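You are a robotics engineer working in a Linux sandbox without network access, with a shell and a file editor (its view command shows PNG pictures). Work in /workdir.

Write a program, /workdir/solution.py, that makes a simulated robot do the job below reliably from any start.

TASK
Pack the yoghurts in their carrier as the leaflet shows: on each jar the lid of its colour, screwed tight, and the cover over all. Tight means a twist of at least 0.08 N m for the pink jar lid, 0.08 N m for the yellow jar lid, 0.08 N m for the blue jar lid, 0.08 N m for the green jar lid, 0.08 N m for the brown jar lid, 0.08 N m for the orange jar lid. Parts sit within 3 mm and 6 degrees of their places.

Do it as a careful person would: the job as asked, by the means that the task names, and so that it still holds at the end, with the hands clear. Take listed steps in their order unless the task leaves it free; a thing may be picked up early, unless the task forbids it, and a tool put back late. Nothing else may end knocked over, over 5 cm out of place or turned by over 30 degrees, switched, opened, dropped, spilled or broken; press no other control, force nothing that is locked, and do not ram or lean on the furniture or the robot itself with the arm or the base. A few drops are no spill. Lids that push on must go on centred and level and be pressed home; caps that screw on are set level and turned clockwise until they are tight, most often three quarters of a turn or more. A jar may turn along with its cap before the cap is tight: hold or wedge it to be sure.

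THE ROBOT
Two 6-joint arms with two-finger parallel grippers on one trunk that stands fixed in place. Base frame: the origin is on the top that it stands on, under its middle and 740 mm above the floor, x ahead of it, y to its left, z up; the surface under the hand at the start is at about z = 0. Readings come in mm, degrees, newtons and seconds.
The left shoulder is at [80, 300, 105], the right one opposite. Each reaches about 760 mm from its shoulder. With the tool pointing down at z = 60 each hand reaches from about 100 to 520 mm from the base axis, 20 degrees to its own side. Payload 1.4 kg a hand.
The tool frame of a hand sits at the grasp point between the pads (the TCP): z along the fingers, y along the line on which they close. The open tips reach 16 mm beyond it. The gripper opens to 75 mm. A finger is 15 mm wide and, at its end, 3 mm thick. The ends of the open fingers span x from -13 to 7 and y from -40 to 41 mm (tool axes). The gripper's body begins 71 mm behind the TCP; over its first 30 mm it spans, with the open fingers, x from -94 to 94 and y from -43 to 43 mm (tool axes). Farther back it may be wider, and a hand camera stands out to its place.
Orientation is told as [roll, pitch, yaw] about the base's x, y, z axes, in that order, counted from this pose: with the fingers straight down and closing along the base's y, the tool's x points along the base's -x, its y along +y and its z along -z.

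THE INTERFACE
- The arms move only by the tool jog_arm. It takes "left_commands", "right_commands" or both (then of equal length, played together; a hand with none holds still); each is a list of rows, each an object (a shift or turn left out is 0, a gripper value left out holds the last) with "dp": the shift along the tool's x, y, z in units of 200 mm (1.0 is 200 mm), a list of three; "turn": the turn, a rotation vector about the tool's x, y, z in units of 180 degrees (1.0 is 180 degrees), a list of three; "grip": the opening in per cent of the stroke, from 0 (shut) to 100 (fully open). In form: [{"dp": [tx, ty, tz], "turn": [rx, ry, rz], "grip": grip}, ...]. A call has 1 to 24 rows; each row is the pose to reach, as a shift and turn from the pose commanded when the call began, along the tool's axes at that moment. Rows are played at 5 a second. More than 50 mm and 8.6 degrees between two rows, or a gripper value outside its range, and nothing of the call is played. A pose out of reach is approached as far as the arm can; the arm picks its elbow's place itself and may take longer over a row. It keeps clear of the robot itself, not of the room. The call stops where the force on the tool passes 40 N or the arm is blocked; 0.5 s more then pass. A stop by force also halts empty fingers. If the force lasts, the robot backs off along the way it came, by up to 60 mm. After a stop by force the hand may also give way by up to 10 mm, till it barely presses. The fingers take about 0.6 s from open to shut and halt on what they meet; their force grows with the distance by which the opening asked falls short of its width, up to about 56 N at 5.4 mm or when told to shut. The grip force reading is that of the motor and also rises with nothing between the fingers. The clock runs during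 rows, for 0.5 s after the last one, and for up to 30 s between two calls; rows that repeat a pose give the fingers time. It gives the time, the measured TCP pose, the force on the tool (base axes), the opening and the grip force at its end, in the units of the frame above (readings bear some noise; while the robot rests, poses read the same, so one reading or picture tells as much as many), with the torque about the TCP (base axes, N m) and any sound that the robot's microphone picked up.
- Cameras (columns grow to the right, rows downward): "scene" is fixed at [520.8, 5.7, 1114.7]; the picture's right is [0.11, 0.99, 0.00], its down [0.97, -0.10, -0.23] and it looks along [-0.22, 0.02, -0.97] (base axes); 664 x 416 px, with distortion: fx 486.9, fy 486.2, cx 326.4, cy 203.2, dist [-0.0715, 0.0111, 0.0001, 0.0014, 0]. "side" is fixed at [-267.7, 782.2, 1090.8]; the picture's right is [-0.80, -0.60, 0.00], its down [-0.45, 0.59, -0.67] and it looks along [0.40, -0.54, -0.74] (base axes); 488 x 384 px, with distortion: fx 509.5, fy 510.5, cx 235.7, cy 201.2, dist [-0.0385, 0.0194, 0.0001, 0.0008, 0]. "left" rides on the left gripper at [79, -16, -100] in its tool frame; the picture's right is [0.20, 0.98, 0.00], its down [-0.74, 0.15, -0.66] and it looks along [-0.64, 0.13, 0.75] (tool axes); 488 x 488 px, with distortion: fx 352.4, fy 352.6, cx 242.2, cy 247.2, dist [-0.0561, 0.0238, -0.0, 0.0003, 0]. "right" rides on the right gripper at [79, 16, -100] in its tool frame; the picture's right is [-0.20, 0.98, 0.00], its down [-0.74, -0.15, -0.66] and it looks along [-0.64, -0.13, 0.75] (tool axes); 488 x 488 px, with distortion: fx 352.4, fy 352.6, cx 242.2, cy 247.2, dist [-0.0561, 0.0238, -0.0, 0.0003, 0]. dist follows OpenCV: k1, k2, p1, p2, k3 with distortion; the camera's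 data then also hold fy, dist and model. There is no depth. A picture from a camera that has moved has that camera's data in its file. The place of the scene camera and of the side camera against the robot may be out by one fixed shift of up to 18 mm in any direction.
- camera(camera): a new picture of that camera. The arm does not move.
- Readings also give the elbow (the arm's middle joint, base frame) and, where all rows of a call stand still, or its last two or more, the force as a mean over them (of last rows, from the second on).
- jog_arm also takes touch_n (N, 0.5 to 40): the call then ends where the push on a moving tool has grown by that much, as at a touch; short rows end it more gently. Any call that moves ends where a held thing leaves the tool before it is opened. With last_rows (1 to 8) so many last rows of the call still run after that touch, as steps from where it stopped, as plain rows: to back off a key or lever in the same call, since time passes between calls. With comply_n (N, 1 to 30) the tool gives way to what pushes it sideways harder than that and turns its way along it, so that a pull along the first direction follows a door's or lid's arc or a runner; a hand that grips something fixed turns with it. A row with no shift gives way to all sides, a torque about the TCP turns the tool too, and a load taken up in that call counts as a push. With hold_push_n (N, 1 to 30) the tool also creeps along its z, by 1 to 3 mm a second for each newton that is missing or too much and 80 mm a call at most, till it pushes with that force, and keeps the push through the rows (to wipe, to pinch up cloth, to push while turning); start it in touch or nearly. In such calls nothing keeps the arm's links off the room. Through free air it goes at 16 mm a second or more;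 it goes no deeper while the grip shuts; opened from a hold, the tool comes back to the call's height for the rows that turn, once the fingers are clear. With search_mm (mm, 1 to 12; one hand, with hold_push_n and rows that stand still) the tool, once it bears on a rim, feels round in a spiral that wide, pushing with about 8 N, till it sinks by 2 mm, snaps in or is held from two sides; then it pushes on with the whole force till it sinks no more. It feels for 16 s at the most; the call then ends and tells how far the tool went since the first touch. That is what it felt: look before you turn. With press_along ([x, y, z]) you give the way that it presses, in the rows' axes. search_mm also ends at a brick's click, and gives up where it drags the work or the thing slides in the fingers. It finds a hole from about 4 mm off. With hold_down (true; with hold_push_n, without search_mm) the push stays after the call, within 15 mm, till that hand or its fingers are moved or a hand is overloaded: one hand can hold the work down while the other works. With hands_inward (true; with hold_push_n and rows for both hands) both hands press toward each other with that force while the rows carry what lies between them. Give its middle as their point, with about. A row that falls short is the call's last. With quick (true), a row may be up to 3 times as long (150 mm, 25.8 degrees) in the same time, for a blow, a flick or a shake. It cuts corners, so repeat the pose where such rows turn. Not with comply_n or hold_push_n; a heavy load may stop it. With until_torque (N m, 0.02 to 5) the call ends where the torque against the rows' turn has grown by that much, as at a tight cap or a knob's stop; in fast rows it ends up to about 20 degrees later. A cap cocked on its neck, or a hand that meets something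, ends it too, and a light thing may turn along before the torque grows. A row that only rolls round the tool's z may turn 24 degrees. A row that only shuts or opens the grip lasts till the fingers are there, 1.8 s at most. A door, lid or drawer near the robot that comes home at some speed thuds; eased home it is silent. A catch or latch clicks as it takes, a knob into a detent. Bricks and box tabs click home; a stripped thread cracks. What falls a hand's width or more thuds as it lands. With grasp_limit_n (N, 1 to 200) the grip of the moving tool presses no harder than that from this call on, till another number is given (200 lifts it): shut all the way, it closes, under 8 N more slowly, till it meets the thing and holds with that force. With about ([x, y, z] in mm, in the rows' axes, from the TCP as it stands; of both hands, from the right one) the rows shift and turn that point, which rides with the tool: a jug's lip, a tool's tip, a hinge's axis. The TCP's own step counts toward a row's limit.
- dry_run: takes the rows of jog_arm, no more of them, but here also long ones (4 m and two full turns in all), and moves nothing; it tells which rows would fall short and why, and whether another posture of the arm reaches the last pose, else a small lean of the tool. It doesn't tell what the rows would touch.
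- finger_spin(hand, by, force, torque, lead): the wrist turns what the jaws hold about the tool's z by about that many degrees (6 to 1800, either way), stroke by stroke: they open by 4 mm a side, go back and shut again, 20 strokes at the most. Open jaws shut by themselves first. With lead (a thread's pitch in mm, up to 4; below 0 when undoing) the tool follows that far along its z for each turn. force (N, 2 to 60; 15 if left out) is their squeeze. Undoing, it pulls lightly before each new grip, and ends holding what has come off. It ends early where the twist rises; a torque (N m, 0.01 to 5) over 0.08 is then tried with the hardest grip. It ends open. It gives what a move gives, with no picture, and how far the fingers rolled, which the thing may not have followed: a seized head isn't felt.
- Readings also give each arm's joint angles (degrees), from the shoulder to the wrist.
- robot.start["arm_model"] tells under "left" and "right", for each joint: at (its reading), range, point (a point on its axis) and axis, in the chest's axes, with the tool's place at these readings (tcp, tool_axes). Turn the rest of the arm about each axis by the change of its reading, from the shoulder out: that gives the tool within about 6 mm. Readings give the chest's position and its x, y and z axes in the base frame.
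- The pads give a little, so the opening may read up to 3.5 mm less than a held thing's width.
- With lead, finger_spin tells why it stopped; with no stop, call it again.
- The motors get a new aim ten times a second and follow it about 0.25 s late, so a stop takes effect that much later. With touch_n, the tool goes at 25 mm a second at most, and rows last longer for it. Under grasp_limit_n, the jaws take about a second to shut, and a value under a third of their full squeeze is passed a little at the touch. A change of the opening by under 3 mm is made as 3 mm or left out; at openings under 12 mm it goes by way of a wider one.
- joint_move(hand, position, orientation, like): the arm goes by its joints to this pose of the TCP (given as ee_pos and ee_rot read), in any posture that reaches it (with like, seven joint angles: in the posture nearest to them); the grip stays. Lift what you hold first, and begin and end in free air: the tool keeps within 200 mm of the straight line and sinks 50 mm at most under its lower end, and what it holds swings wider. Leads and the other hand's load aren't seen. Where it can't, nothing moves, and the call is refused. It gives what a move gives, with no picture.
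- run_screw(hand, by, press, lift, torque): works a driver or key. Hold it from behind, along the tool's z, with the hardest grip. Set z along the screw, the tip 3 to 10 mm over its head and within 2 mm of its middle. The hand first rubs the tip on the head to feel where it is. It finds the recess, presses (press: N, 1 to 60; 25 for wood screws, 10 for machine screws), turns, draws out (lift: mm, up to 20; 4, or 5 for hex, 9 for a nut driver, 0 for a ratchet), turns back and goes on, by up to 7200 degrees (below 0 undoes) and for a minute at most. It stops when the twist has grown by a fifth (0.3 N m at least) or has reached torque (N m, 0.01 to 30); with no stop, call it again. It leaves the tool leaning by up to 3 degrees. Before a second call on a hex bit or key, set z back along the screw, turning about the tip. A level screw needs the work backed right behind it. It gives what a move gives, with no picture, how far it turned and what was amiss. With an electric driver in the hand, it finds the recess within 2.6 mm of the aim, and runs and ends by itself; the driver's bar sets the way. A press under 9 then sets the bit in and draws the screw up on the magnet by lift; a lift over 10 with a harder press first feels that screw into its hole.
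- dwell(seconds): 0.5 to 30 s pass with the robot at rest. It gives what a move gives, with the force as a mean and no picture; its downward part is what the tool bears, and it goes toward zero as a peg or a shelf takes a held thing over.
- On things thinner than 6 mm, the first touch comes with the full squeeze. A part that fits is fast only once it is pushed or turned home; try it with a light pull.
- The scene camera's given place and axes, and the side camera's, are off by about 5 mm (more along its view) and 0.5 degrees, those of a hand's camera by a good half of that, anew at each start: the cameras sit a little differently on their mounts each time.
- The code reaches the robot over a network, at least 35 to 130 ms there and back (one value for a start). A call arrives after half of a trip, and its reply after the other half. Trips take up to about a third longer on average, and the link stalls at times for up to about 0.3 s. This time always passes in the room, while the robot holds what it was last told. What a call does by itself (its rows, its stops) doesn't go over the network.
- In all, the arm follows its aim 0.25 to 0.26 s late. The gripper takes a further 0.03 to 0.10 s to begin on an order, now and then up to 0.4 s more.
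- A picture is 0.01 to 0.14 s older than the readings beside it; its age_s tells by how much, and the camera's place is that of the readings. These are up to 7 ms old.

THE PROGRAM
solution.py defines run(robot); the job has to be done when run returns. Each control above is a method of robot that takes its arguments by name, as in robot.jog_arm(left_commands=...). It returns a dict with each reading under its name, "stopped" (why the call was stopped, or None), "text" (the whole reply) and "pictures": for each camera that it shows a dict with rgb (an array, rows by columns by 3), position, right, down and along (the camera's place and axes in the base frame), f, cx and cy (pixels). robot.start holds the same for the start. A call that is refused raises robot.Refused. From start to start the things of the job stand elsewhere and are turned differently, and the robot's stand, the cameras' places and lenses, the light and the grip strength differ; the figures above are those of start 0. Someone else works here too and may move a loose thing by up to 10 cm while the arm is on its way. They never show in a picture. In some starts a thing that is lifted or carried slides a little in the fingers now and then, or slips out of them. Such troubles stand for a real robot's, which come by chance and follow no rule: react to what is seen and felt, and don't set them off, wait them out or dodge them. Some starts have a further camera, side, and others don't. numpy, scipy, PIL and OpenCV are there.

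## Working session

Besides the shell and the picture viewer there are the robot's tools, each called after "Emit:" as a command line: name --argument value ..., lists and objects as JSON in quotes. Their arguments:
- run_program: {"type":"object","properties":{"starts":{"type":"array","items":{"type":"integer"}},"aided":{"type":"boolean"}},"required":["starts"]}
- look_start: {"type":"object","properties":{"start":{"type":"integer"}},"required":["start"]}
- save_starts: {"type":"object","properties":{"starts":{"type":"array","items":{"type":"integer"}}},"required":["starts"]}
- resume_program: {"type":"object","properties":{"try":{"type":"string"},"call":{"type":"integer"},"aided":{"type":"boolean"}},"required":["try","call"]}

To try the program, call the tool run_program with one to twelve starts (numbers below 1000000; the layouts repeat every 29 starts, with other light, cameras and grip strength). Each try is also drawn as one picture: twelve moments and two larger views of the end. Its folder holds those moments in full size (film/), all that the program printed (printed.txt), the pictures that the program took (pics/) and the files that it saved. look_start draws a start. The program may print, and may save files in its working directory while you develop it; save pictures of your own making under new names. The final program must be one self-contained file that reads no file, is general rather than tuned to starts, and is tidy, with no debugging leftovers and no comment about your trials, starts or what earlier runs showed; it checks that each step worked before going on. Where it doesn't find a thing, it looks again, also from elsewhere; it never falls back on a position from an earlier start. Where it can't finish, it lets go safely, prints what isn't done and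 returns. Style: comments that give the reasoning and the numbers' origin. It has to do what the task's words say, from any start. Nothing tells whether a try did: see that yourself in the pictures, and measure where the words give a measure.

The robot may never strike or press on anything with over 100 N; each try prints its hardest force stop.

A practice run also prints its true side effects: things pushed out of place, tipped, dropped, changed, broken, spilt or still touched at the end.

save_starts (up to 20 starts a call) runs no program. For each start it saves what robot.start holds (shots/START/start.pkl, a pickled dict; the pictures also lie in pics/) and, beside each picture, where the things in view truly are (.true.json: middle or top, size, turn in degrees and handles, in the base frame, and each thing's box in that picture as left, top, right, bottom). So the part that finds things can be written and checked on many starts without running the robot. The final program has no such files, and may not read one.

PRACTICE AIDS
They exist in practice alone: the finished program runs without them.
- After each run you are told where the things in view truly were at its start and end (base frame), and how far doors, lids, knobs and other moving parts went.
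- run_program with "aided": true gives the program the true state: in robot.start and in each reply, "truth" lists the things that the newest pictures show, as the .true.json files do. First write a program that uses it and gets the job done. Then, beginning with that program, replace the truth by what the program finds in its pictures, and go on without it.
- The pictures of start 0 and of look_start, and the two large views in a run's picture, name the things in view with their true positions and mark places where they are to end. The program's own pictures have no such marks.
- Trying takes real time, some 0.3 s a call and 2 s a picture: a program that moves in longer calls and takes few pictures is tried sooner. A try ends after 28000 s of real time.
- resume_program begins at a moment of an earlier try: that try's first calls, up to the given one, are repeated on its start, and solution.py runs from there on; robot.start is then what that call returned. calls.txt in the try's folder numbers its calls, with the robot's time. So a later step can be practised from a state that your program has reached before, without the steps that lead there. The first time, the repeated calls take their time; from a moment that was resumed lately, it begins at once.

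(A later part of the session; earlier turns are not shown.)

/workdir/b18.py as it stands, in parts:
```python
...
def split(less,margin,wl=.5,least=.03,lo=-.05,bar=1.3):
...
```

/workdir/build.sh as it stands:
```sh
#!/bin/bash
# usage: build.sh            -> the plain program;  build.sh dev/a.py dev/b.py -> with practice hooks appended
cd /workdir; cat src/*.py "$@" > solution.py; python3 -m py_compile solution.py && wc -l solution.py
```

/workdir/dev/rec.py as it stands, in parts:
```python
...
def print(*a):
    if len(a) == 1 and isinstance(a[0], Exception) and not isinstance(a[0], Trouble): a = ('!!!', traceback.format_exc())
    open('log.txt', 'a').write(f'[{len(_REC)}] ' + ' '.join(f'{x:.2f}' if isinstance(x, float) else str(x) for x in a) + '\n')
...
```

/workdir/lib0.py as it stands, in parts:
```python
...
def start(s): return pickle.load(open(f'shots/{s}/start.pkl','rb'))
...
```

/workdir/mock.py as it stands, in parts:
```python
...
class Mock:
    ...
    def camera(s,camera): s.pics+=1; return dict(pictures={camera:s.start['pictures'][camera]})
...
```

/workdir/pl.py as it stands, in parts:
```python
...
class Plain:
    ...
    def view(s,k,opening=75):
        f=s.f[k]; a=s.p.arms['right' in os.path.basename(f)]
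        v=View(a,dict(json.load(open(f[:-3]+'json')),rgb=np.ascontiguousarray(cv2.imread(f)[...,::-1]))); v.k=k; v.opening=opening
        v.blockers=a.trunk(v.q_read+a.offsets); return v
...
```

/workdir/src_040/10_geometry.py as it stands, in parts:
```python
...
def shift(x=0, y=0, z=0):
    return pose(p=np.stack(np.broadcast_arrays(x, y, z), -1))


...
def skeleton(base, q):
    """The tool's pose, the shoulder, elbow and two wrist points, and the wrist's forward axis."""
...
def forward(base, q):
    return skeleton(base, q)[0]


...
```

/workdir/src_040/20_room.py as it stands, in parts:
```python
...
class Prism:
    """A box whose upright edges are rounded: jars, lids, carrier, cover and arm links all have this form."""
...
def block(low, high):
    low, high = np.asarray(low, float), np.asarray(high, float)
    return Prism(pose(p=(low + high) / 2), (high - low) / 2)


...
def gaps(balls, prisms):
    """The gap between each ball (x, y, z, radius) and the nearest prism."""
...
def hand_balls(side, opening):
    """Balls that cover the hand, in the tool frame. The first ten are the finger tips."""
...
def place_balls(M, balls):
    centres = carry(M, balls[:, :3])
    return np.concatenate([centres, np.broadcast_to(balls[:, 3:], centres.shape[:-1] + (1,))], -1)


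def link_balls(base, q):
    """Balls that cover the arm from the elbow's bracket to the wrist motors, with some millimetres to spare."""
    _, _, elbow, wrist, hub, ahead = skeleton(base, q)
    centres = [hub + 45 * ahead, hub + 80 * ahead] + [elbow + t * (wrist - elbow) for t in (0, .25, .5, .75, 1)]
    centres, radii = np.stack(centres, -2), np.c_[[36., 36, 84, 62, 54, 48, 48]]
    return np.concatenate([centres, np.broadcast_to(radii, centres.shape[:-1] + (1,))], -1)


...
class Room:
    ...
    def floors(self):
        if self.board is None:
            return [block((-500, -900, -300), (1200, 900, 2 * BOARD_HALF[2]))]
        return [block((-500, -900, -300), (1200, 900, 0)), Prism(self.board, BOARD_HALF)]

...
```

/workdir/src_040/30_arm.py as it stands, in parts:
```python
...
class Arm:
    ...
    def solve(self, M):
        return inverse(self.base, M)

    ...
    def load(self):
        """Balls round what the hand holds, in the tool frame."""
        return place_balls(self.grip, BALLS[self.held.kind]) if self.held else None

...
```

```bash
cd /workdir && sed -n 195,245p runs/041_start491/calls.txt | tr '\n' ';'; echo; ls runs/041_start491/pics | grep png | awk -F_ '$1>190 && $1<245' | tr '\n' ' '; echo; sed -n 365,400p runs/041_start486/calls.txt | tr '\n' ';'; echo; sed -n 455,480p runs/041_start486/calls.txt | tr '\n' ';'; echo; cat probe_head.py; cat dev/rec.py
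```

```text
195 370.1 s jog_arm;196 371.9 s jog_arm;197 373.3 s jog_arm;198 374.7 s jog_arm;199 374.8 s camera;200 379.7 s jog_arm;201 379.8 s camera;202 381.6 s jog_arm;203 384.9 s jog_arm;204 388.4 s jog_arm;205 388.4 s camera;206 394.2 s jog_arm;207 396.0 s jog_arm;208 397.1 s jog_arm;209 398.3 s jog_arm;210 399.9 s jog_arm;211 400.0 s camera;212 404.1 s jog_arm;213 404.2 s camera;214 408.2 s jog_arm;215 408.3 s camera;216 413.9 s jog_arm;217 413.9 s camera;218 415.6 s jog_arm;219 416.8 s jog_arm;220 416.9 s camera;221 418.3 s jog_arm;222 419.6 s jog_arm;223 421.2 s jog_arm;224 422.8 s dry_run;225 426.9 s jog_arm;226 430.5 s jog_arm;227 431.3 s joint_move;228 435.2 s jog_arm;229 435.3 s camera;230 438.4 s jog_arm;231 438.5 s camera;232 445.6 s jog_arm;233 449.1 s jog_arm;234 449.2 s camera;235 450.6 s jog_arm;236 450.7 s camera;237 452.1 s jog_arm;238 453.3 s jog_arm;239 454.3 s jog_arm;240 455.3 s jog_arm;241 457.4 s jog_arm;242 458.8 s jog_arm;243 460.2 s jog_arm;244 460.3 s camera;245 467.2 s jog_arm;
193_left.png 195_left.png 202_left.png 204_left.png 210_left.png 216_left.png 219_right.png 222_right.png 224_right.png 230_right.png 232_right.png 237_right.png 243_right.png 
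365 684.8 s jog_arm;366 686.0 s jog_arm;367 688.9 s jog_arm;368 690.1 s jog_arm;369 692.5 s jog_arm;370 693.6 s jog_arm;371 696.4 s jog_arm;372 697.4 s jog_arm;373 699.7 s jog_arm;374 700.9 s jog_arm;375 703.7 s jog_arm;376 704.9 s jog_arm;377 706.6 s jog_arm;378 711.0 s jog_arm;379 711.8 s joint_move;380 711.8 s camera;381 713.8 s jog_arm;382 714.8 s jog_arm;383 715.8 s jog_arm;384 718.1 s jog_arm;385 719.4 s jog_arm;386 720.5 s jog_arm;387 721.7 s jog_arm;388 722.7 s jog_arm;389 723.7 s jog_arm;390 724.8 s jog_arm;391 726.4 s jog_arm;392 730.4 s jog_arm;393 731.2 s joint_move;394 731.3 s camera;395 735.2 s jog_arm;396 735.2 s camera;397 736.9 s jog_arm;398 737.0 s camera;399 738.4 s jog_arm;400 739.6 s jog_arm;
455 843.6 s jog_arm;456 844.6 s jog_arm;457 847.0 s jog_arm;458 852.3 s jog_arm;459 853.6 s jog_arm;460 854.8 s jog_arm;461 855.8 s jog_arm;462 856.8 s jog_arm;463 857.9 s jog_arm;464 859.5 s jog_arm;465 860.1 s dry_run;466 860.1 s dry_run;467 863.9 s jog_arm;468 864.7 s joint_move;469 867.0 s jog_arm;470 868.2 s jog_arm;471 871.0 s jog_arm;472 871.8 s joint_move;473 875.9 s jog_arm;474 875.9 s camera;475 876.3 s dry_run;476 876.4 s dry_run;477 880.5 s jog_arm;478 883.1 s jog_arm;479 883.2 s camera;480 884.7 s jog_arm;
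"""Packs six yoghurt jars into their carrier as the leaflet shows, screws each one's lid on and puts the cover over all.

The arms are soft and truly stand some millimetres and degrees off their readings, and the fixed cameras are too
coarse for pockets with a millimetre of play. So the program goes by the hand cameras alone:

1. It calibrates both arms on the carrier, and looks the table over for the jars, the lids and the cover.
2. For each thing it plans a grasp from which the thing can be packed, if need be by way of stops on the table.
3. It looks again just before it grasps, sees how the thing sits in the fingers, and lines it up with its seat from
   a picture that shows both.
4. It checks each step by the opening, the height reached, the torque or a picture. After a setback it backs off,
   looks for whatever is in doubt, and plans anew.
"""
import collections
import itertools
import re

import cv2
import numpy as np
from scipy.optimize import least_squares
from scipy.spatial.transform import Rotation


# ---------------------------------------------------------------- geometry
# Lengths are mm and angles degrees throughout. A pose is a 4 x 4 matrix; most helpers also take stacks of them.

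UP = np.array([0., 0., 1.])


def rot(axis, degrees):
    angle = np.radians(np.asarray(degrees, float))
    i, j = (axis + 1) % 3, (axis + 2) % 3
    R = np.zeros(angle.shape + (3, 3))
    R[..., axis, axis] = 1
    R[..., i, i] = R[..., j, j] = np.cos(angle)
    R[..., j, i] = np.sin(angle)
    R[..., i, j] = -np.sin(angle)
    return R


def pose(R=np.eye(3), p=(0, 0, 0)):
    R, p = np.asarray(R, float), np.asarray(p, float)
    M = np.zeros(np.broadcast_shapes(R.shape[:-2], p.shape[:-1]) + (4, 4))
    M[..., :3, :3], M[..., :3, 3], M[..., 3, 3] = R, p, 1
    return M


def shift(x=0, y=0, z=0):
    return pose(p=np.stack(np.broadcast_arrays(x, y, z), -1))


def turn(axis, degrees):
    return pose(rot(axis, degrees))


def inv(M):
    R = np.swapaxes(M[..., :3, :3], -1, -2)
    return pose(R, -(R @ M[..., :3, 3:])[..., 0])


def carry(M, points):
    """The points (n x 3) as the pose, or each of a stack of poses, places them."""
    return points @ np.swapaxes(M[..., :3, :3], -1, -2) + M[..., None, :3, 3]


def twist(x):
    """The pose of a shift x[:3] and a rotation vector x[3:]."""
    return pose(Rotation.from_rotvec(np.array(x[3:6]), degrees=True).as_matrix(), x[:3])


def untwist(M):
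    return np.r_[M[:3, 3], Rotation.from_matrix(M[:3, :3]).as_rotvec(degrees=True)]


def norm(v):
    return np.linalg.norm(v, axis=-1)


def unit(v):
    return v / np.maximum(norm(v)[..., None], 1e-9)


def angle_between(a, b):
    return np.degrees(np.arccos(np.clip((unit(a) * unit(b)).sum(-1), -1, 1)))


def tilt(M):
    return np.degrees(np.arccos(np.clip(M[..., 2, 2], -1, 1)))


def heading(M):
    return np.degrees(np.arctan2(M[..., 1, 0] - M[..., 0, 1], M[..., 0, 0] + M[..., 1, 1]))


def wrap(degrees, period):
    return (degrees + period / 2) % period - period / 2


def combinations(*values):
    """One flat array for each list of values, together running through all their combinations."""
    return [a.ravel() for a in np.meshgrid(*values, indexing='ij')]


# ---------------------------------------------------------------- the arms' kinematics
# Link lengths and ranges are those of robot.start["arm_model"]. The six joints are: base yaw, shoulder, elbow,
# wrist pitch, wrist yaw and roll.

DOWN = np.diag([-1., 1., -1.])                  # the tool's axes at roll = pitch = yaw = 0
UPPER_ARM, FOREARM, FOREARM_BEND, WRIST = 264., 252.25, 13.76, 74.
WRIST_TO_TCP = np.array([44., 0., 166.3])
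JOINT_MIN = np.array([-148., -88., 2., -88., -88., -118.])
JOINT_MAX = np.array([148., 118., 175., 88., 88., 118.])


def skeleton(base, q):
    """The tool's pose, the shoulder, elbow and two wrist points, and the wrist's forward axis."""
    q = np.asarray(q, float)
    yaw = rot(2, q[..., 0])
    shoulder = base + 20 * yaw[..., 0]
    elbow = shoulder + UPPER_ARM * (yaw @ rot(1, q[..., 1]))[..., 2]
    wrist = elbow + FOREARM * (yaw @ rot(1, q[..., 1] + q[..., 2] - FOREARM_BEND))[..., 2]
    pitched = yaw @ rot(1, q[..., 1] + q[..., 2] + q[..., 3] - 180)
    hub = wrist - WRIST * pitched[..., 2]
    R = pitched @ rot(0, q[..., 4]) @ rot(2, q[..., 5]) @ DOWN
    return pose(R, hub + R @ WRIST_TO_TCP), shoulder, elbow, wrist, hub, pitched[..., 0]


def forward(base, q):
    return skeleton(base, q)[0]


def inverse(base, M):
    """The joint angles, elbow up, for a tool pose; NaN where it is too far. Ranges are not checked."""
    hub = M[..., :3, 3] - M[..., :3, :3] @ WRIST_TO_TCP - base
    yaw = np.degrees(np.arctan2(hub[..., 1], hub[..., 0]))
    N = rot(2, -yaw) @ M[..., :3, :3] @ DOWN
    pitch = np.arctan2(N[..., 0, 2], N[..., 2, 2])
    lean = np.degrees(-np.arcsin(np.clip(N[..., 1, 2], -1, 1)))
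    roll = np.degrees(np.arctan2(N[..., 1, 0], N[..., 1, 1]))
    out = np.hypot(hub[..., 0], hub[..., 1]) - 20 + WRIST * np.sin(pitch)
    up = hub[..., 2] + WRIST * np.cos(pitch)
    cosine = (out ** 2 + up ** 2 - UPPER_ARM ** 2 - FOREARM ** 2) / (2 * UPPER_ARM * FOREARM)
    bend = np.arccos(np.where(abs(cosine) <= 1, cosine, np.nan))
    shoulder = np.degrees(np.arctan2(out, up) - np.arctan2(FOREARM * np.sin(bend), UPPER_ARM + FOREARM * np.cos(bend)))
    elbow = np.degrees(bend) + FOREARM_BEND
    return np.stack([yaw, shoulder, elbow, np.degrees(pitch) + 180 - shoulder - elbow, lean, roll], -1)


# ---------------------------------------------------------------- shapes and clearances

class Prism:
    """A box whose upright edges are rounded: jars, lids, carrier, cover and arm links all have this form."""

    def __init__(self, at, half, radius=0.):
        self.at, self.half, self.radius = at, np.asarray(half, float), radius

    def distance(self, points):
        local = abs((points - self.at[:3, 3]) @ self.at[:3, :3]) - self.half
        x, y, z = local[..., 0] + self.radius, local[..., 1] + self.radius, local[..., 2]
        across = np.hypot(np.maximum(x, 0), np.maximum(y, 0)) + np.minimum(np.maximum(x, y), 0) - self.radius
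        return np.hypot(np.maximum(across, 0), np.maximum(z, 0)) + np.minimum(np.maximum(across, z), 0)

    def bounds(self):
        reach = abs(self.at[:3, :3]) @ (self.half - [self.radius, self.radius, 0])
        reach += self.radius * np.hypot(self.at[:3, 0], self.at[:3, 1])
        return self.at[:3, 3] - reach, self.at[:3, 3] + reach


def block(low, high):
    low, high = np.asarray(low, float), np.asarray(high, float)
    return Prism(pose(p=(low + high) / 2), (high - low) / 2)


def rod(a, b, radius):
    z = unit(b - a)
    x = unit(np.cross(z, np.eye(3)[np.argmin(abs(z))]))
    return Prism(pose(np.c_[x, np.cross(z, x), z], (a + b) / 2), (radius, radius, norm(b - a) / 2 + radius), radius)


AMPLE = 30.                                     # a gap wider than this is of no further interest


def gaps(balls, prisms):
    """The gap between each ball (x, y, z, radius) and the nearest prism."""
    flat = balls.reshape(-1, 4)
    x, y, z, radius = np.ascontiguousarray(flat.T)
    reach, gap = radius + AMPLE, np.full(len(flat), AMPLE)
    under = z - reach
    for prism in prisms:
        low, high = prism.bounds()
        near = np.flatnonzero(under < high[2])
        for values, axis in (y, 1), (x, 0), (z, 2):
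            v, r = values[near], reach[near]
            near = near[(v + r > low[axis]) & (v - r < high[axis])]
        gap[near] = np.minimum(gap[near], prism.distance(flat[near, :3]) - radius[near])
    return gap.reshape(balls.shape[:-1])


# A finger's cross sections in the tool frame, measured in hand-camera pictures: z, least x, thickness. The other
# edge runs straight at x = 7.
FINGER = np.array([[16, -4, 2.5], [14, -5, 3], [0, -18, 8], [-22, -36, 14.5], [-42, -55, 19.5], [-58, -88, 26]])
FINGER_EDGE = 7.
FULL_OPENING = 75.


def hand_balls(side, opening):
    """Balls that cover the hand, in the tool frame. The first ten are the finger tips."""
    balls = []
    for z, count in (14, 2), (6, 3), (-5, 3), (-19, 3), (-35, 4), (-53, 4):
        least, thickness = (np.interp(-z, -FINGER[:, 0], FINGER[:, k]) for k in (1, 2))
        r = max(thickness / 2, 2)
        balls += [(x, sign * (opening / 2 + r), z, r)
                  for x in np.linspace(least + r, FINGER_EDGE - r, count) for sign in (-1, 1)]
    balls += [(x, y, -83, 16) for x in (-81, -56, -31, -5) for y in (-30, 0, 30)]         # the fingers' rail
    balls += [(-44, 0, z, 34) for z in (-115, -150, -185)]                                # gripper and roll motors
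    balls += [(95, -18 * side, -113, 20), (60, -12 * side, -122, 14), (20, -6 * side, -122, 14)]    # camera, stalk
    return np.array(balls, float)


TIPS = slice(0, 10)


def place_balls(M, balls):
    centres = carry(M, balls[:, :3])
    return np.concatenate([centres, np.broadcast_to(balls[:, 3:], centres.shape[:-1] + (1,))], -1)


def link_balls(base, q):
    """Balls that cover the arm from the elbow's bracket to the wrist motors, with some millimetres to spare."""
    _, _, elbow, wrist, hub, ahead = skeleton(base, q)
    centres = [hub + 45 * ahead, hub + 80 * ahead] + [elbow + t * (wrist - elbow) for t in (0, .25, .5, .75, 1)]
    centres, radii = np.stack(centres, -2), np.c_[[36., 36, 84, 62, 54, 48, 48]]
    return np.concatenate([centres, np.broadcast_to(radii, centres.shape[:-1] + (1,))], -1)


# The things of the job, as measured in pictures. Each pose lies in the middle of the thing's bounding box, with z up
# when it stands upright.
JAR_HALF = np.array([25., 25., 37.5])
LID_RADIUS, LID_HALF = 24., 8.
CARRIER_HALF = np.array([118., 82., 18.])
COVER_HALF = np.array([116., 80., 44.])
BOARD_HALF = np.array([170., 400., 6.])
TABLE_WIDTH, WALL_GAP = 916., 10.               # the table's left edge is open, and the wall runs along its right one
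COVER_BODY, COVER_BAR = Prism(shift(z=-11), (115.8, 79.8, 33)), Prism(shift(z=34), (29.6, 8.2, 10))
SHAPES = {'jar': [Prism(shift(z=-7.5), (25, 25, 30), 8), Prism(shift(z=29), (21, 21, 8.5), 21)],
          'lid': [Prism(pose(), (LID_RADIUS, LID_RADIUS, LID_HALF), LID_RADIUS)],
          'carrier': [Prism(pose(), CARRIER_HALF)], 'cover': [COVER_BODY, COVER_BAR]}
PERIODS = {'jar': 90, 'lid': 15, 'carrier': 180, 'cover': 180}      # turns after which each is alike; any, for a lid


def ball_grid(radius, *values):
    centres = np.array(combinations(*values), float).T
    return np.c_[centres, np.full(len(centres), radius)]


BALLS = {'jar': ball_grid(16, (-12, 12), (-12, 12), (-24, 0, 22)),
         'lid': ball_grid(10, (-12, 0, 12), (-12, 0, 12), [0]),
         'cover': np.r_[ball_grid(12, np.linspace(-106, 106, 9), (-70, 70), [-34]),
                        ball_grid(12, (-106, 106), (-42, -14, 14, 42), [-34]),
                        ball_grid(12, (-106, 0, 106), (-70, 0, 70), [12])]}


class Thing:
    def __init__(self, kind, colour=None):
        self.kind, self.colour = kind, colour
        self.name = f'{colour} {kind}' if colour else kind
        self.at = None                          # its pose, while that is known and no hand holds it
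        self.seat = None                        # its pose in the carrier's frame, once it is packed
        self.turned, self.tight = 0., False     # for a lid on its jar
        self.doubted, self.doubts = False, 0
        self.evidence = 0.                      # how sure it is that a jar's mouth is at its +z end
        self.misses = 0                         # how often it has failed to go in since it was taken
        self.losses = 0                         # how often the whole table was searched for it in vain
        self.tried = []                         # the arms and tool poses with which taking it has failed

    @property
    def done(self):
        return self.tight if self.kind == 'lid' else self.seat is not None

    def doubt(self):
        """Marks it for a fresh look and try. If two such looks found it where it was, it is just hard to see."""
        if self.doubts < 2:
            self.doubted, self.doubts, self.tried = True, self.doubts + 1, []

    def prisms(self, at=None, less=0.):
        at = self.at if at is None else at
        return [Prism(at @ part.at, part.half - less, max(part.radius - less, 0)) for part in SHAPES[self.kind]]

    def alike(self, at, before):
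        """Of the poses in which the thing looks as at the first, the one turned most like the second."""
        angle = heading(inv(at) @ before)
        return at @ turn(2, angle if self.kind == 'lid' else angle - wrap(angle, PERIODS[self.kind]))
< truncated lines 296-2621 >
...opped and arm.reading('wrist_torque')[2] > FIRM else 0
            if firm > (1 if lid.turned > THREAD - 30 else 3):
                lid.tight, seat = True, self.seat(lid)
                arm.straight(seat @ turn(2, POCKET_PLAY) @ inv(seat) @ arm.tool)        # squares the jar again
                return self.let_go(arm, GRASPS['lid'].opening)
            if lid.turned > 2 * THREAD:
                lid.seat, lid.turned = None, 0.
                raise Trouble(f'the {lid.name} does not catch on its thread')
        raise Trouble(f'the {lid.name} does not get tight')

    def seat_lid(self, arm, turned):
        self.insert(arm, turned)
        arm.held.seat = seat_of(arm.held)
        self.tighten(arm)

    def regrip_lid(self, lid):
        """Takes a lid that is on its jar in the way that allows the longest stroke."""
        options, grasps = [], GRASPS['lid']
        for arm in self.arms:
            costs = way_costs(self.room, arm, lid, variants(lid, self.seat(lid)[None], grasps.poses)[0], BACKING_OUT,
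                              grasps.opening)
            costs += grasps.costs[:, None] + 4 * crowding(stroke_steps(costs), 12) + arm.parked
            grasp, turned = np.unravel_index(np.argmin(costs), costs.shape)
            options.append((costs.min(), arm, variants(lid, pose()[None], grasps.poses)[0, grasp, turned]))
        _, arm, grasp = min(options, key=lambda option: option[0])
        self.travel(arm, arm.solve(self.seat(lid) @ grasp @ shift(z=-STANDOFF)), grasps.opening)
        self.check_carrier(self.shoot(arm))
        lid.at = self.seat(lid) @ shift(z=thread_height(lid))
        self.grasp(arm, lid, grasp)
        return arm

    def fetch(self, plan):
        """Takes a thing from where it lies, after a look by the arm that is to take it and from another side."""
        thing = plan.thing
        arm, grasp = plan.pick() or (None, None)
        camera = [] if arm is None else [(thing.at @ grasp @ shift(z=-STANDOFF) @ told_eye(arm.side))[:3, 3]]
        views = self.locate(thing, arm, camera)
        choice = plan.pick()
        if choice is not None:
            thing.tried.append((choice[0], thing.at @ choice[1]))
            self.take(choice[0], thing, choice[1], views)
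            thing.tried.clear()
        return choice and choice[0]

    def deliver(self, arm, plan, may_pack):
        thing, (packs, at) = arm.held, plan.place(arm, may_pack and arm.holds_squarely)
        if at is None:
            raise Trouble(f'there is no place for the {thing.name}')
        if not packs:
            return self.set_down(arm, at)
        turned = heading(inv(self.seat(thing)) @ at)
        self.approach(arm, turned)
        {'jar': self.seat_jar, 'lid': self.seat_lid, 'cover': self.seat_cover}[thing.kind](arm, turned)

    def make_room(self, thing, setbacks):
        """Sets aside a loose thing without which this one could be taken."""
        loose = [other for other in self.room.things if other not in (thing, self.carrier) and other.seat is None
                 and other.at is not None and norm((other.at - thing.at)[:3, 3]) < 260]
        for other in sorted(loose, key=lambda other: norm((other.at - thing.at)[:3, 3])):
            at, other.at = other.at, None
            helps = Plan(self.room, thing, self.seat(thing)).pick()
            other.at = at
            plan = Plan(self.room, other, None, setbacks, thing.at[:3, 3])
            if helps and plan.pick() and self.fetch(plan):
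                return self.deliver(self.holder(other), plan, False)
        raise Trouble(f'there is no way to take the {thing.name}')

    def empty_hands(self, setbacks, but=None):
        for arm in self.arms:
            if arm.held not in (None, but):
                self.deliver(arm, Plan(self.room, arm.held, None, setbacks), False)

    def back_off(self, arm):
        """After trouble the hand rises. It first lets go of a lid that is on its thread, which would take the jar
        along, and opens if it has lost its load."""
        thing = arm.held
        if thing and thing.seat is not None:
            self.release(arm, GRASPS[thing.kind].opening)
        elif thing:
            arm.set_opening(0, grasp_limit_n=GRASPS[thing.kind].force)
            if arm.width < EMPTY:
                self.release(arm, 40)
                thing.at[2, 3], thing.doubted, thing.evidence = min(thing.at[2, 3], 60), True, 0.
        start, shares = arm.tool, np.array([.3, .6, 1])
        if altitude(arm, arm.q, arm.load()) < SAFE_HEIGHT:
            for up, back in ([(68, 0)] if arm.has_cover else []) + (
                    [(40, 0), (25, 20), (0, 40)] if arm.held else [(0, 45), (20, 25), (30, 0)]):
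                q = arm.solve(shift(z=up * shares) @ start @ shift(z=-back * shares))
                if (arm.slack(q) > 0).all():
                    return arm.play(arm.rows_along([arm.q_aim, arm.solve(start), *q], 12))

    def persist(self, step, done, attempts):
        """Repeats a step, which is told the number of setbacks so far, until something is done."""
        setbacks = 0
        for _ in range(attempts):
            if not done() and not succeeds(step, setbacks):
                setbacks += 1
                for arm in self.arms:
                    succeeds(self.back_off, arm)

    def advance(self, thing, setbacks):
        """Does whatever comes next on a thing's way into the carrier."""
        self.review()
        self.empty_hands(setbacks, but=thing)
        if thing.seat is not None:
            return self.tighten(self.regrip_lid(thing))
        arm = self.holder(thing)
        if not arm and thing.at is None:
            self.locate(thing)
        if not arm and thing.kind != 'lid' and self.is_seated(thing, thing.at):
            thing.seat = seat_of(thing)
            return
        plan = Plan(self.room, thing, self.seat(thing), setbacks)
        thing.misses = thing.misses + 1 if arm else 0
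        arm = arm or self.fetch(plan)
        if not arm:
            return self.make_room(thing, setbacks)
        self.deliver(arm, plan, thing.misses < (6 if arm.has_cover else 3))        # then a fresh grip may help

    def pack(self, thing):
        thing.losses = 0
        self.persist(lambda setbacks: self.advance(thing, setbacks), lambda: thing.done or thing.losses > 1, 14)
        self.carrier.doubts = 0

    def pack_all(self):
        """In the leaflet's order: the jars, their lids, the cover. What fails gets a second chance before the next
        stage, as it may be easier once its neighbours are gone."""
        for stage in self.jars, self.lids:
            for thing in 2 * list(stage.values()):
                if not thing.done and (stage is self.jars or self.jars[thing.colour].done):
                    self.pack(thing)
        if all(lid.done for lid in self.lids.values()):
            self.pack(self.cover)

    def finish(self):
        """Leaves the hands empty and out of the way."""
        self.persist(self.empty_hands, lambda: len(self.free_arms()) == len(self.arms), 6)
        for arm in self.free_arms():
            self.persist(lambda _: self.park(arm), lambda: arm.parked, 3)


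def run(robot):
    packer = Packer(robot)
    packer.persist(lambda _: packer.survey(), lambda: packer.room.board is not None, 2)
    if packer.room.board is not None:
        packer.pack_all()
    packer.finish()
    undone = [thing.name for thing in (*packer.jars.values(), *packer.lids.values(), packer.cover) if not thing.done]
    print('Not done: ' + ', '.join(undone) if undone else 'All is packed.')

OFF=[0.29718759307531545, -0.12808707073462428, 0.014961626146123605, -8.37002527929909, -1.196108319074551, -0.18897169451629464]
BASE=[21.397362076745463, -304.5652637693371, 110.76304315523304]
GRIP=[[0.3855038532970823, 0.6617785653483811, -0.642989820711448, -4.397675367397028], [0.8648224651545088, -0.5020747102253768, 0.0017575881730747184, 0.12416012725458359], [-0.32166579373191684, -0.5567495988301594, -0.7658727057058967, 19.34689714598818], [0.0, 0.0, 0.0, 1.0]]
AIM=[[-0.9205680347926171, 0.34464764963335986, 0.18377293304580963, 548.0966042719103], [0.3022395512385296, 0.9266005425264583, -0.22374692904441235, -320.76409452993624], [-0.24739795266976455, -0.15043082194774396, -0.9571649914319552, 76.29545889719734], [0.0, 0.0, 0.0, 1.0]]


# ---- practice hooks
import builtins, pickle, time, traceback, os, functools, resource
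np.set_printoptions(precision=1, suppress=True, linewidth=220)
_REC, _T0, _P = [], time.time(), [None]
def print(*a):
    if len(a) == 1 and isinstance(a[0], Exception) and not isinstance(a[0], Trouble): a = ('!!!', traceback.format_exc())
    open('log.txt', 'a').write(f'[{len(_REC)}] ' + ' '.join(f'{x:.2f}' if isinstance(x, float) else str(x) for x in a) + '\n')
def _put(e):
    _REC.append(0)
    with open('rec.pkl', 'ab') as f: pickle.dump(e, f)
    if len(_REC) > _MAXCALLS or time.time() - _T0 > _MAXREAL: raise SystemExit('practice limit')
_MAXCALLS, _MAXREAL = 1600, 4500
def _state():
    p = _P[0]
    return dict(arms={a.name: dict(offsets=a.offsets, mount=a.mount, base=a.base, white=a.white, aim=a.aim, aim_known=a.aim_known, first_q=a.first_q, landmark=a.landmark, grip=a.grip, held=a.held and a.held.name) for a in p.arms},
                things={t.name: (t.at, t.seat, t.doubted, t.doubts) for t in p.room.things}, room=(p.room.board, p.room.right_edge, p.room.leaflets))
_call = Link.call
def _rec_call(self, control, **kw):
    t0 = time.time(); st = _state()
    if time.process_time() > 900: raise SystemExit('practice cpu limit')
    try: reply = _call(self, control, **kw)
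    except Trouble as e:
        _put(dict(control=control, kw=kw, refused=str(e), state=st)); raise
    d = {k: v for k, v in reply.items() if k not in ('pictures', 'arm_model')}
    pics = {c: dict(p, rgb=cv2.imencode('.png', p['rgb'])[1]) for c, p in (reply.get('pictures') or {}).items()}
    _put(dict(control=control, kw=kw, reply=d, pics=pics, real=time.time() - t0, tag=getattr(self, 'tag', ''), state=st))
    for t in reply.get('truth') or []: self.truth[t['name']] = t
    for l in reply.get('text', '').split('\n'):
        if any(w in l for w in ('leant', 'out of reach', 'sound', 'heard', 'thud', 'crack')): print('!!', l[:200])
    if reply.get('stopped') and 'until_torque' not in kw: print('!! stopped', reply['stopped'])
    return reply
Link.call = _rec_call
_init = Observer.__init__
def _rec_init(self, robot):
    _init(self, robot); _P[0] = self; self.link.tag = ''; self.link.truth = {t['name']: t for t in robot.start.get('truth') or []}
    _put(dict(control='start', kw={}, reply={k: v for k, v in robot.start.items() if k not in ('pictures', 'arm_model')},
                     pics={c: dict(p, rgb=cv2.imencode('.png', p['rgb'])[1]) for c, p in (robot.start.get('pictures') or {}).items()}))
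Observer.__init__ = _rec_init
def _dump(): pass
def _tn(t): return {'jar': f'{t.colour} yoghurt jar', 'lid': f'{t.colour} jar lid', 'cover': 'carrier cover', 'carrier': 'yoghurt carrier'}[t.kind]
def _err(t, at=None):
    at = t.at if at is None else at
    T = _P[0].link.truth.get(_tn(t))
    if at is None: return f'{t.name}: unknown'
    s = f'{t.name} {at[:3, 3].round()} tilt {tilt(at):.0f}'
    return s + (f" err {(at[:3, 3] - T['centre']).round()} truetilt {T['tilt']}" if T else '')
def _rel(t):
    T, C = (_P[0].link.truth.get(_tn(x)) for x in (t, _P[0].carrier))
    if not T or not C: return ''
    y = C['yaw'] + 180 * round((heading(_P[0].carrier.at) - C['yaw']) / 180)
    return f"true off seat {(np.array(T['centre']) - C['centre']) @ rot(2, y) - seat_of(t)[:3, 3]} yaw {wrap(T['yaw'] - C['yaw'], 90):.0f} tilt {T['tilt']}"
def _trace(cls, name, before=None, after=None):
    f = getattr(cls, name, None)
    if f is None: return
    @functools.wraps(f)
    def g(self, *a, **k):
        link = _P[0].link; old = getattr(link, 'tag', ''); link.tag = old + '/' + name
        if before: print(name, before(self, *a, **k))
        try: r = f(self, *a, **k)
        finally: link.tag = old
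        if after:
            s = after(self, r, *a, **k)
            if s: print(name, '->', s)
        return r
    setattr(cls, name, g)
def _pitch(t, grasp): return f'pitch {np.degrees(np.arctan2(grasp[2, 0], -grasp[2, 2])):.0f} h {grasp[2, 3]:.0f}'
_trace(Packer, 'survey', after=lambda s, r: '\n   ' + '\n   '.join(_err(t) + (' doubted' if t.doubted else '') for t in s.room.things))
_trace(Packer, 'pack', lambda s, t: f'==== {t.name} real {time.time() - _T0:.0f} cpu {time.process_time():.0f} mem {resource.getrusage(0).ru_maxrss // 1000}', lambda s, r, t: f'{t.done} {_rel(t)}')
_trace(Packer, 'find', lambda s, things, *a, **k: [t.name for t in things][:3])
_trace(Packer, 'locate', after=lambda s, r, t, *a, **k: f'{len(r)} views ' + _err(t))
_trace(Packer, 'take', lambda s, arm, t, g, v: f'{arm.name} {_pitch(t, g)} askew {t.askew(inv(g)):.0f}', lambda s, r, arm, t, g, v: f'w {arm.width} {_pitch(t, inv(arm.grip))} grip {arm.grip[:3, 3]} ' + _err(t, arm.tool @ arm.grip))
_trace(Packer, 'set_down', lambda s, arm, at: f'{at[:3, 3]} tilt {tilt(at):.0f}')
_trace(Packer, 'look_at_work', after=lambda s, r, arm: f'off seat {(inv(s.seat(arm.held)) @ arm.tool @ arm.grip)[:3, 3]} tilt {tilt(inv(s.seat(arm.held)) @ arm.tool @ arm.grip):.1f} yaw {wrap(heading(inv(s.seat(arm.held)) @ arm.tool @ arm.grip), 90):.1f} grip {arm.grip[:3, 3]} {_pitch(0, inv(arm.grip))} | {_rel(arm.held)}')
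_trace(Packer, 'track_held', after=lambda s, r, v: '' if r else 'not seen')
_trace(Packer, 'make_room', lambda s, t, k: t.name)
for _n in ('line_up', 'approach', 'seat_jar', 'seat_lid', 'seat_cover', 'tighten', 'swing_back', 'regrip_lid', 'calibrate_on_carrier', 'review', 'back_off', 'fetch', 'watch_cover'): _trace(Packer, _n)
_hd = lambda s, arm: (lambda o: f'at {o[:3, 3]} tilt {tilt(o):.1f} yaw {wrap(heading(o), 90):.1f} F {arm.reading("ft_force")}')(inv(s.seat(arm.held)) @ arm.tool @ arm.grip)
_trace(Packer, 'sink', after=lambda s, r, arm, *a: _hd(s, arm))
_trace(Packer, 'feel_round', after=lambda s, r, arm, *a: _hd(s, arm))
_play = Arm.play
def _rec_play(self, q, opening=None, **o):
    b = self.tool; r = _play(self, q, opening, **o)
    if self.link.tag.endswith('tighten') and self.held: print('   stroke', len(q), 'turned', -heading(self.tool @ inv(b)), 'before', self.held.turned, (r or '')[:18], 'h', _P[0].height(self), self.reading('wrist_torque'), 'w', self.width)
    return r
Arm.play = _rec_play
_run = run
def run(robot):
    try: _run(robot)
    except BaseException: print(traceback.format_exc())
    print(f'END real {time.time() - _T0:.0f} cpu {time.process_time():.0f}'); _dump()
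_wm = Packer.weigh_mouth
def _rec_wm(self, jar, at, views):
    e = jar.evidence; r = _wm(self, jar, at, views)
    if r is not at or jar.evidence < .1: print('mouth', jar.name, f'{e:.2f} -> {jar.evidence:.2f}', 'flipped' if r is not at else '', f'tilt {tilt(r):.0f}')
    return r
Packer.weigh_mouth = _rec_wm
```

View /workdir/runs/041_start491/film/06_430s.png

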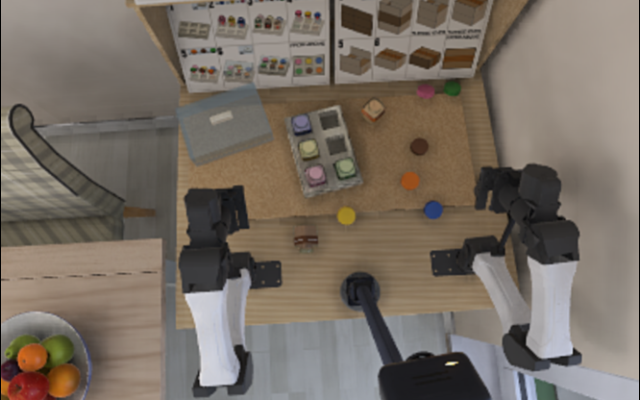

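```bash
cd /workdir && cat > x45.py <<'EOF'
import cv2,glob,json,sys,os,numpy as np
d,a,b,out=sys.argv[1],int(sys.argv[2]),int(sys.argv[3]),sys.argv[4]
ims=[]
for f in sorted(glob.glob(f'runs/{d}/pics/*.png'),key=lambda f:int(os.path.basename(f).split('_')[0])):
    k=int(os.path.basename(f).split('_')[0])
    if a<=k<=b:
        im=cv2.resize(cv2.imread(f),(366,366)); j=json.load(open(f[:-3]+'json'))
        cv2.putText(im,os.path.basename(f)[:-4]+' '+str(np.round(j['position']).astype(int).tolist()),(3,16),0,.5,(0,255,255),1); ims.append(im)
cv2.imwrite(out,np.vstack([np.hstack((ims+[ims[0]*0]*4)[i:i+4]) for i in range(0,len(ims),4)]))
EOF
python3 x45.py 041_start491 190 245 m265.png; grep -c camera runs/041_start491/calls.txt; awk '$1<=229 && /camera/' runs/041_start491/calls.txt | wc -l;  ls runs/041_start491/pics/*.png | xargs -n1 basename | sort -n | grep -v "^000" | awk '{print NR": "$0}' | sed -n 62,80p | tr '\n' ' '; echo; awk '/camera/{n++; if(n>=62&&n<=80) printf "%d: call %d; ", n, $1}' runs/041_start491/calls.txt
```

```text
148
74
62: 216_left.png 63: 219_right.png 64: 222_right.png 65: 224_right.png 66: 230_right.png 67: 232_right.png 68: 237_right.png 69: 243_right.png 70: 245_right.png 71: 248_right.png 72: 250_right.png 73: 253_right.png 74: 263_left.png 75: 265_left.png 76: 268_right.png 77: 270_right.png 78: 279_right.png 79: 281_right.png 80: 290_right.png 
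62: call 186; 63: call 189; 64: call 191; 65: call 193; 66: call 199; 67: call 201; 68: call 205; 69: call 211; 70: call 213; 71: call 215; 72: call 217; 73: call 220; 74: call 229; 75: call 231; 76: call 234; 77: call 236; 78: call 244; 79: call 246; 80: call 254; 
```

View /workdir/m265.png

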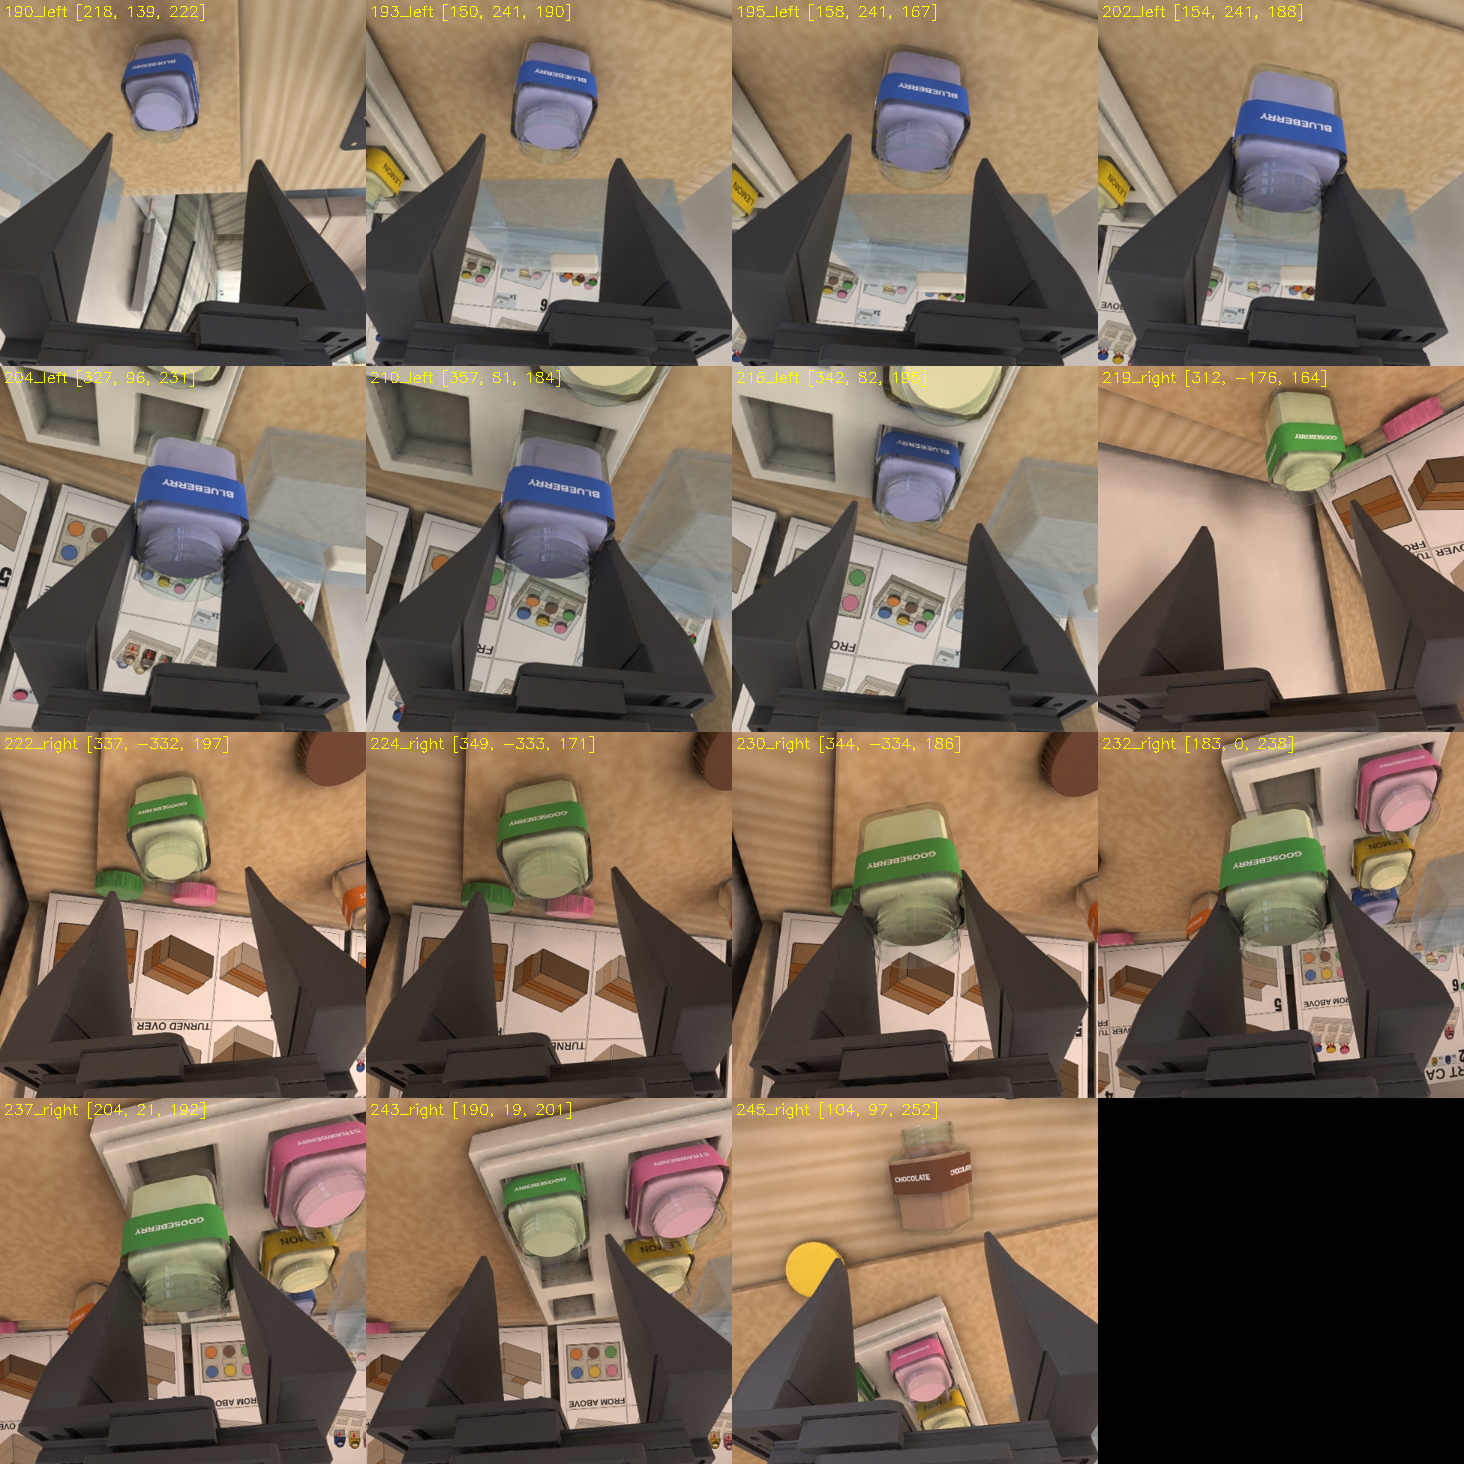

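```bash
cd /workdir && python3 x45.py 041_start491 245 270 m266.png; cat runs/041_start491/pics/253_right.json; cat mkresume.py | head -40
```

```text
{"position": [198.8, 29.5, 129.5], "right": [-0.232, -0.6072, -0.76], "down": [-0.7444, -0.3922, 0.5405], "along": [-0.6261, 0.6911, -0.361], "f": 352.4, "cx": 242.2, "cy": 247.2, "fy": 352.6, "dist": [-0.0561, 0.0238, -0.0, 0.0003, 0], "model": "radial", "age_s": 0.042}"""python3 mkresume.py RUN CALL body.py : builds solution.py that resumes with the recorded state after CALL"""
from dl import *
import base64,subprocess
r=Run(sys.argv[1]); k=int(sys.argv[2])
blob=base64.b64encode(pickle.dumps((r.rec[k+1]['state'],{a:b for a,b in r.at(k).link.readings.items() if a not in('truth','text')}))).decode()
open('dev/resume_tmp.py','w').write(open('dev/rec.py').read()+f'''
import base64
def restore(robot):
    st,readings=pickle.loads(base64.b64decode("{blob}"))
    robot.start={{**readings,**robot.start}}
    p=Packer(robot); p.by={{t.name:t for t in p.room.things}}
    for a in p.arms:
        a.__dict__.update(st['arms'][a.name]); a.held=a.held and p.by[a.held]
    for n,v in st['things'].items(): t=p.by[n]; t.at,t.seat,t.doubted,t.doubts=v
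    p.room.board,w,p.room.leaflets=st['room']; p.room.right_edge=w[1,3]+14 if np.ndim(w) else w
    return p
'''+open(sys.argv[3]).read())
subprocess.run(['./build.sh','dev/resume_tmp.py'])
```

View /workdir/m266.png

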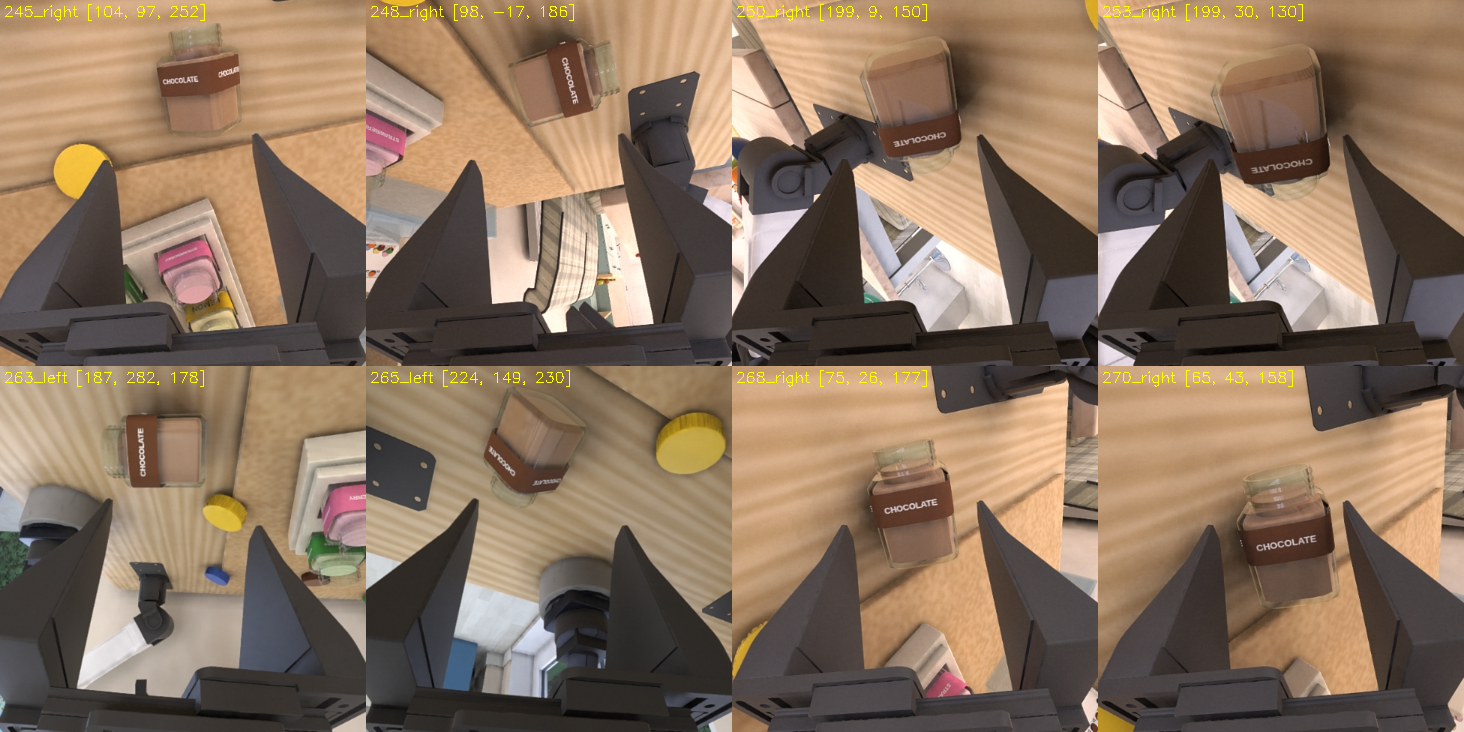

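```bash
cd /workdir && cat > x46.py <<'EOF'
from pl import *
P=Plain('041_start491'); p=P.p; v=P.view(253); a=v.arm
q=v.q_read+a.offsets; print('q',q,'offs',a.offsets,'base',a.base,'tool',a.forward(q)[:3,3],a.forward(q)[:3,2])
for dz in 0,15,30:
    T=a.forward(q)@shift(z=dz); qq=a.solve(T); hb=hand_balls(a.side,75); B=place_balls(T,hb); L=link_balls(a.base,qq)
    mast=[Prism(shift(0,0,30),(50,50,30),50),block((-300,-35,0),(35,35,1500))]
    f=gaps(B,p.room.floors()); m=gaps(B,mast); i=np.argsort(f)[:3]; j=np.argmin(m)
    print(dz,'q',qq,'floor',f[i],hb[i],'mast',m[j],hb[j],B[j],'links mast',gaps(L,mast),'\n',L)
    print([x.round() for x in skeleton(a.base,qq)[1:5]])
EOF
time python3 x46.py; cp solution.py /tmp/keep.py; cat > solution.py <<'EOF'
def run(robot):
    print({k: v for k, v in robot.start.items() if k not in ('pictures', 'arm_model', 'truth')})
    for c in 'scene', 'side', 'left', 'right':
        try: robot.camera(camera=c)
        except Exception as e: print(e)
EOF
```

```text
q [ 86.58   1.76 135.35  -2.23   2.84  92.39] offs [-0.34  1.27 -0.8   5.58  1.35  2.14] base [  77.32 -300.62  102.46] tool [137.5  108.32  58.05] [-0.01  0.71 -0.7 ]
0 q [ 86.58   1.76 135.35  -2.23   2.84  92.39] floor [18.13 18.17 22.19] [[ 5.   39.5  14.    2.  ]
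 [-3.   39.5  14.    2.  ]
 [ 4.07 40.43  6.    2.93]] mast 6.08488437076204 [-81.  30. -83.  16.] [57.08 27.9  95.68 16.  ] links mast [25.59 28.09 30.   30.   30.   30.   14.77] 
 [[  96.59   21.82  207.36   36.  ]
 [  98.06   46.47  232.16   36.  ]
 [  79.   -272.57  366.34   84.  ]
 [  82.14 -219.99  331.67   62.  ]
 [  85.28 -167.4   297.01   54.  ]
 [  88.42 -114.81  262.35   48.  ]
 [  91.56  -62.22  227.69   48.  ]]
[array([  79., -281.,  102.]), array([  79., -273.,  366.]), array([ 92., -62., 228.]), array([ 95., -10., 175.])]
15 q [ 86.72   5.49 134.23  -4.85   2.74  92.29] floor [ 7.56  7.6  11.61] [[ 5.   39.5  14.    2.  ]
 [-3.   39.5  14.    2.  ]
 [ 4.07 40.43  6.    2.93]] mast 6.260921076435398 [-81.  30. -83.  16.] [56.98 38.54 85.11 16.  ] links mast [25.4  30.   30.   30.   30.   30.   10.97] 
 [[  96.4    32.46  196.79   36.  ]
 [  97.81   57.11  221.6    36.  ]
 [  79.91 -255.43  365.25   84.  ]
 [  82.83 -204.47  328.22   62.  ]
 [  85.75 -153.51  291.18   54.  ]
 [  88.67 -102.55  254.15   48.  ]
 [  91.59  -51.59  217.11   48.  ]]
[array([  78., -281.,  102.]), array([  80., -255.,  365.]), array([ 92., -52., 217.]), array([ 95.,   1., 165.])]
30 q [ 86.85   9.21 132.91  -7.25   2.64  92.2 ] floor [-3.01 -2.97  1.04] [[ 5.   39.5  14.    2.  ]
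 [-3.   39.5  14.    2.  ]
 [ 4.07 40.43  6.    2.93]] mast 10.066947060494957 [-81.  30. -83.  16.] [56.87 49.19 74.54 16.  ] links mast [25.75 30.   30.   30.   30.   29.24  8.91] 
 [[  96.22   43.11  186.23   36.  ]
 [  97.58   67.76  211.03   36.  ]
 [  80.74 -238.48  363.06   84.  ]
 [  83.45 -189.1   323.93   62.  ]
 [  86.17 -139.72  284.8    54.  ]
 [  88.88  -90.34  245.67   48.  ]
 [  91.6   -40.96  206.54   48.  ]]
[array([  78., -281.,  102.]), array([  81., -238.,  363.]), array([ 92., -41., 207.]), array([ 94.,  11., 154.])]
real	0m41.736s
user	0m59.816s
sys	0m0.574s
```

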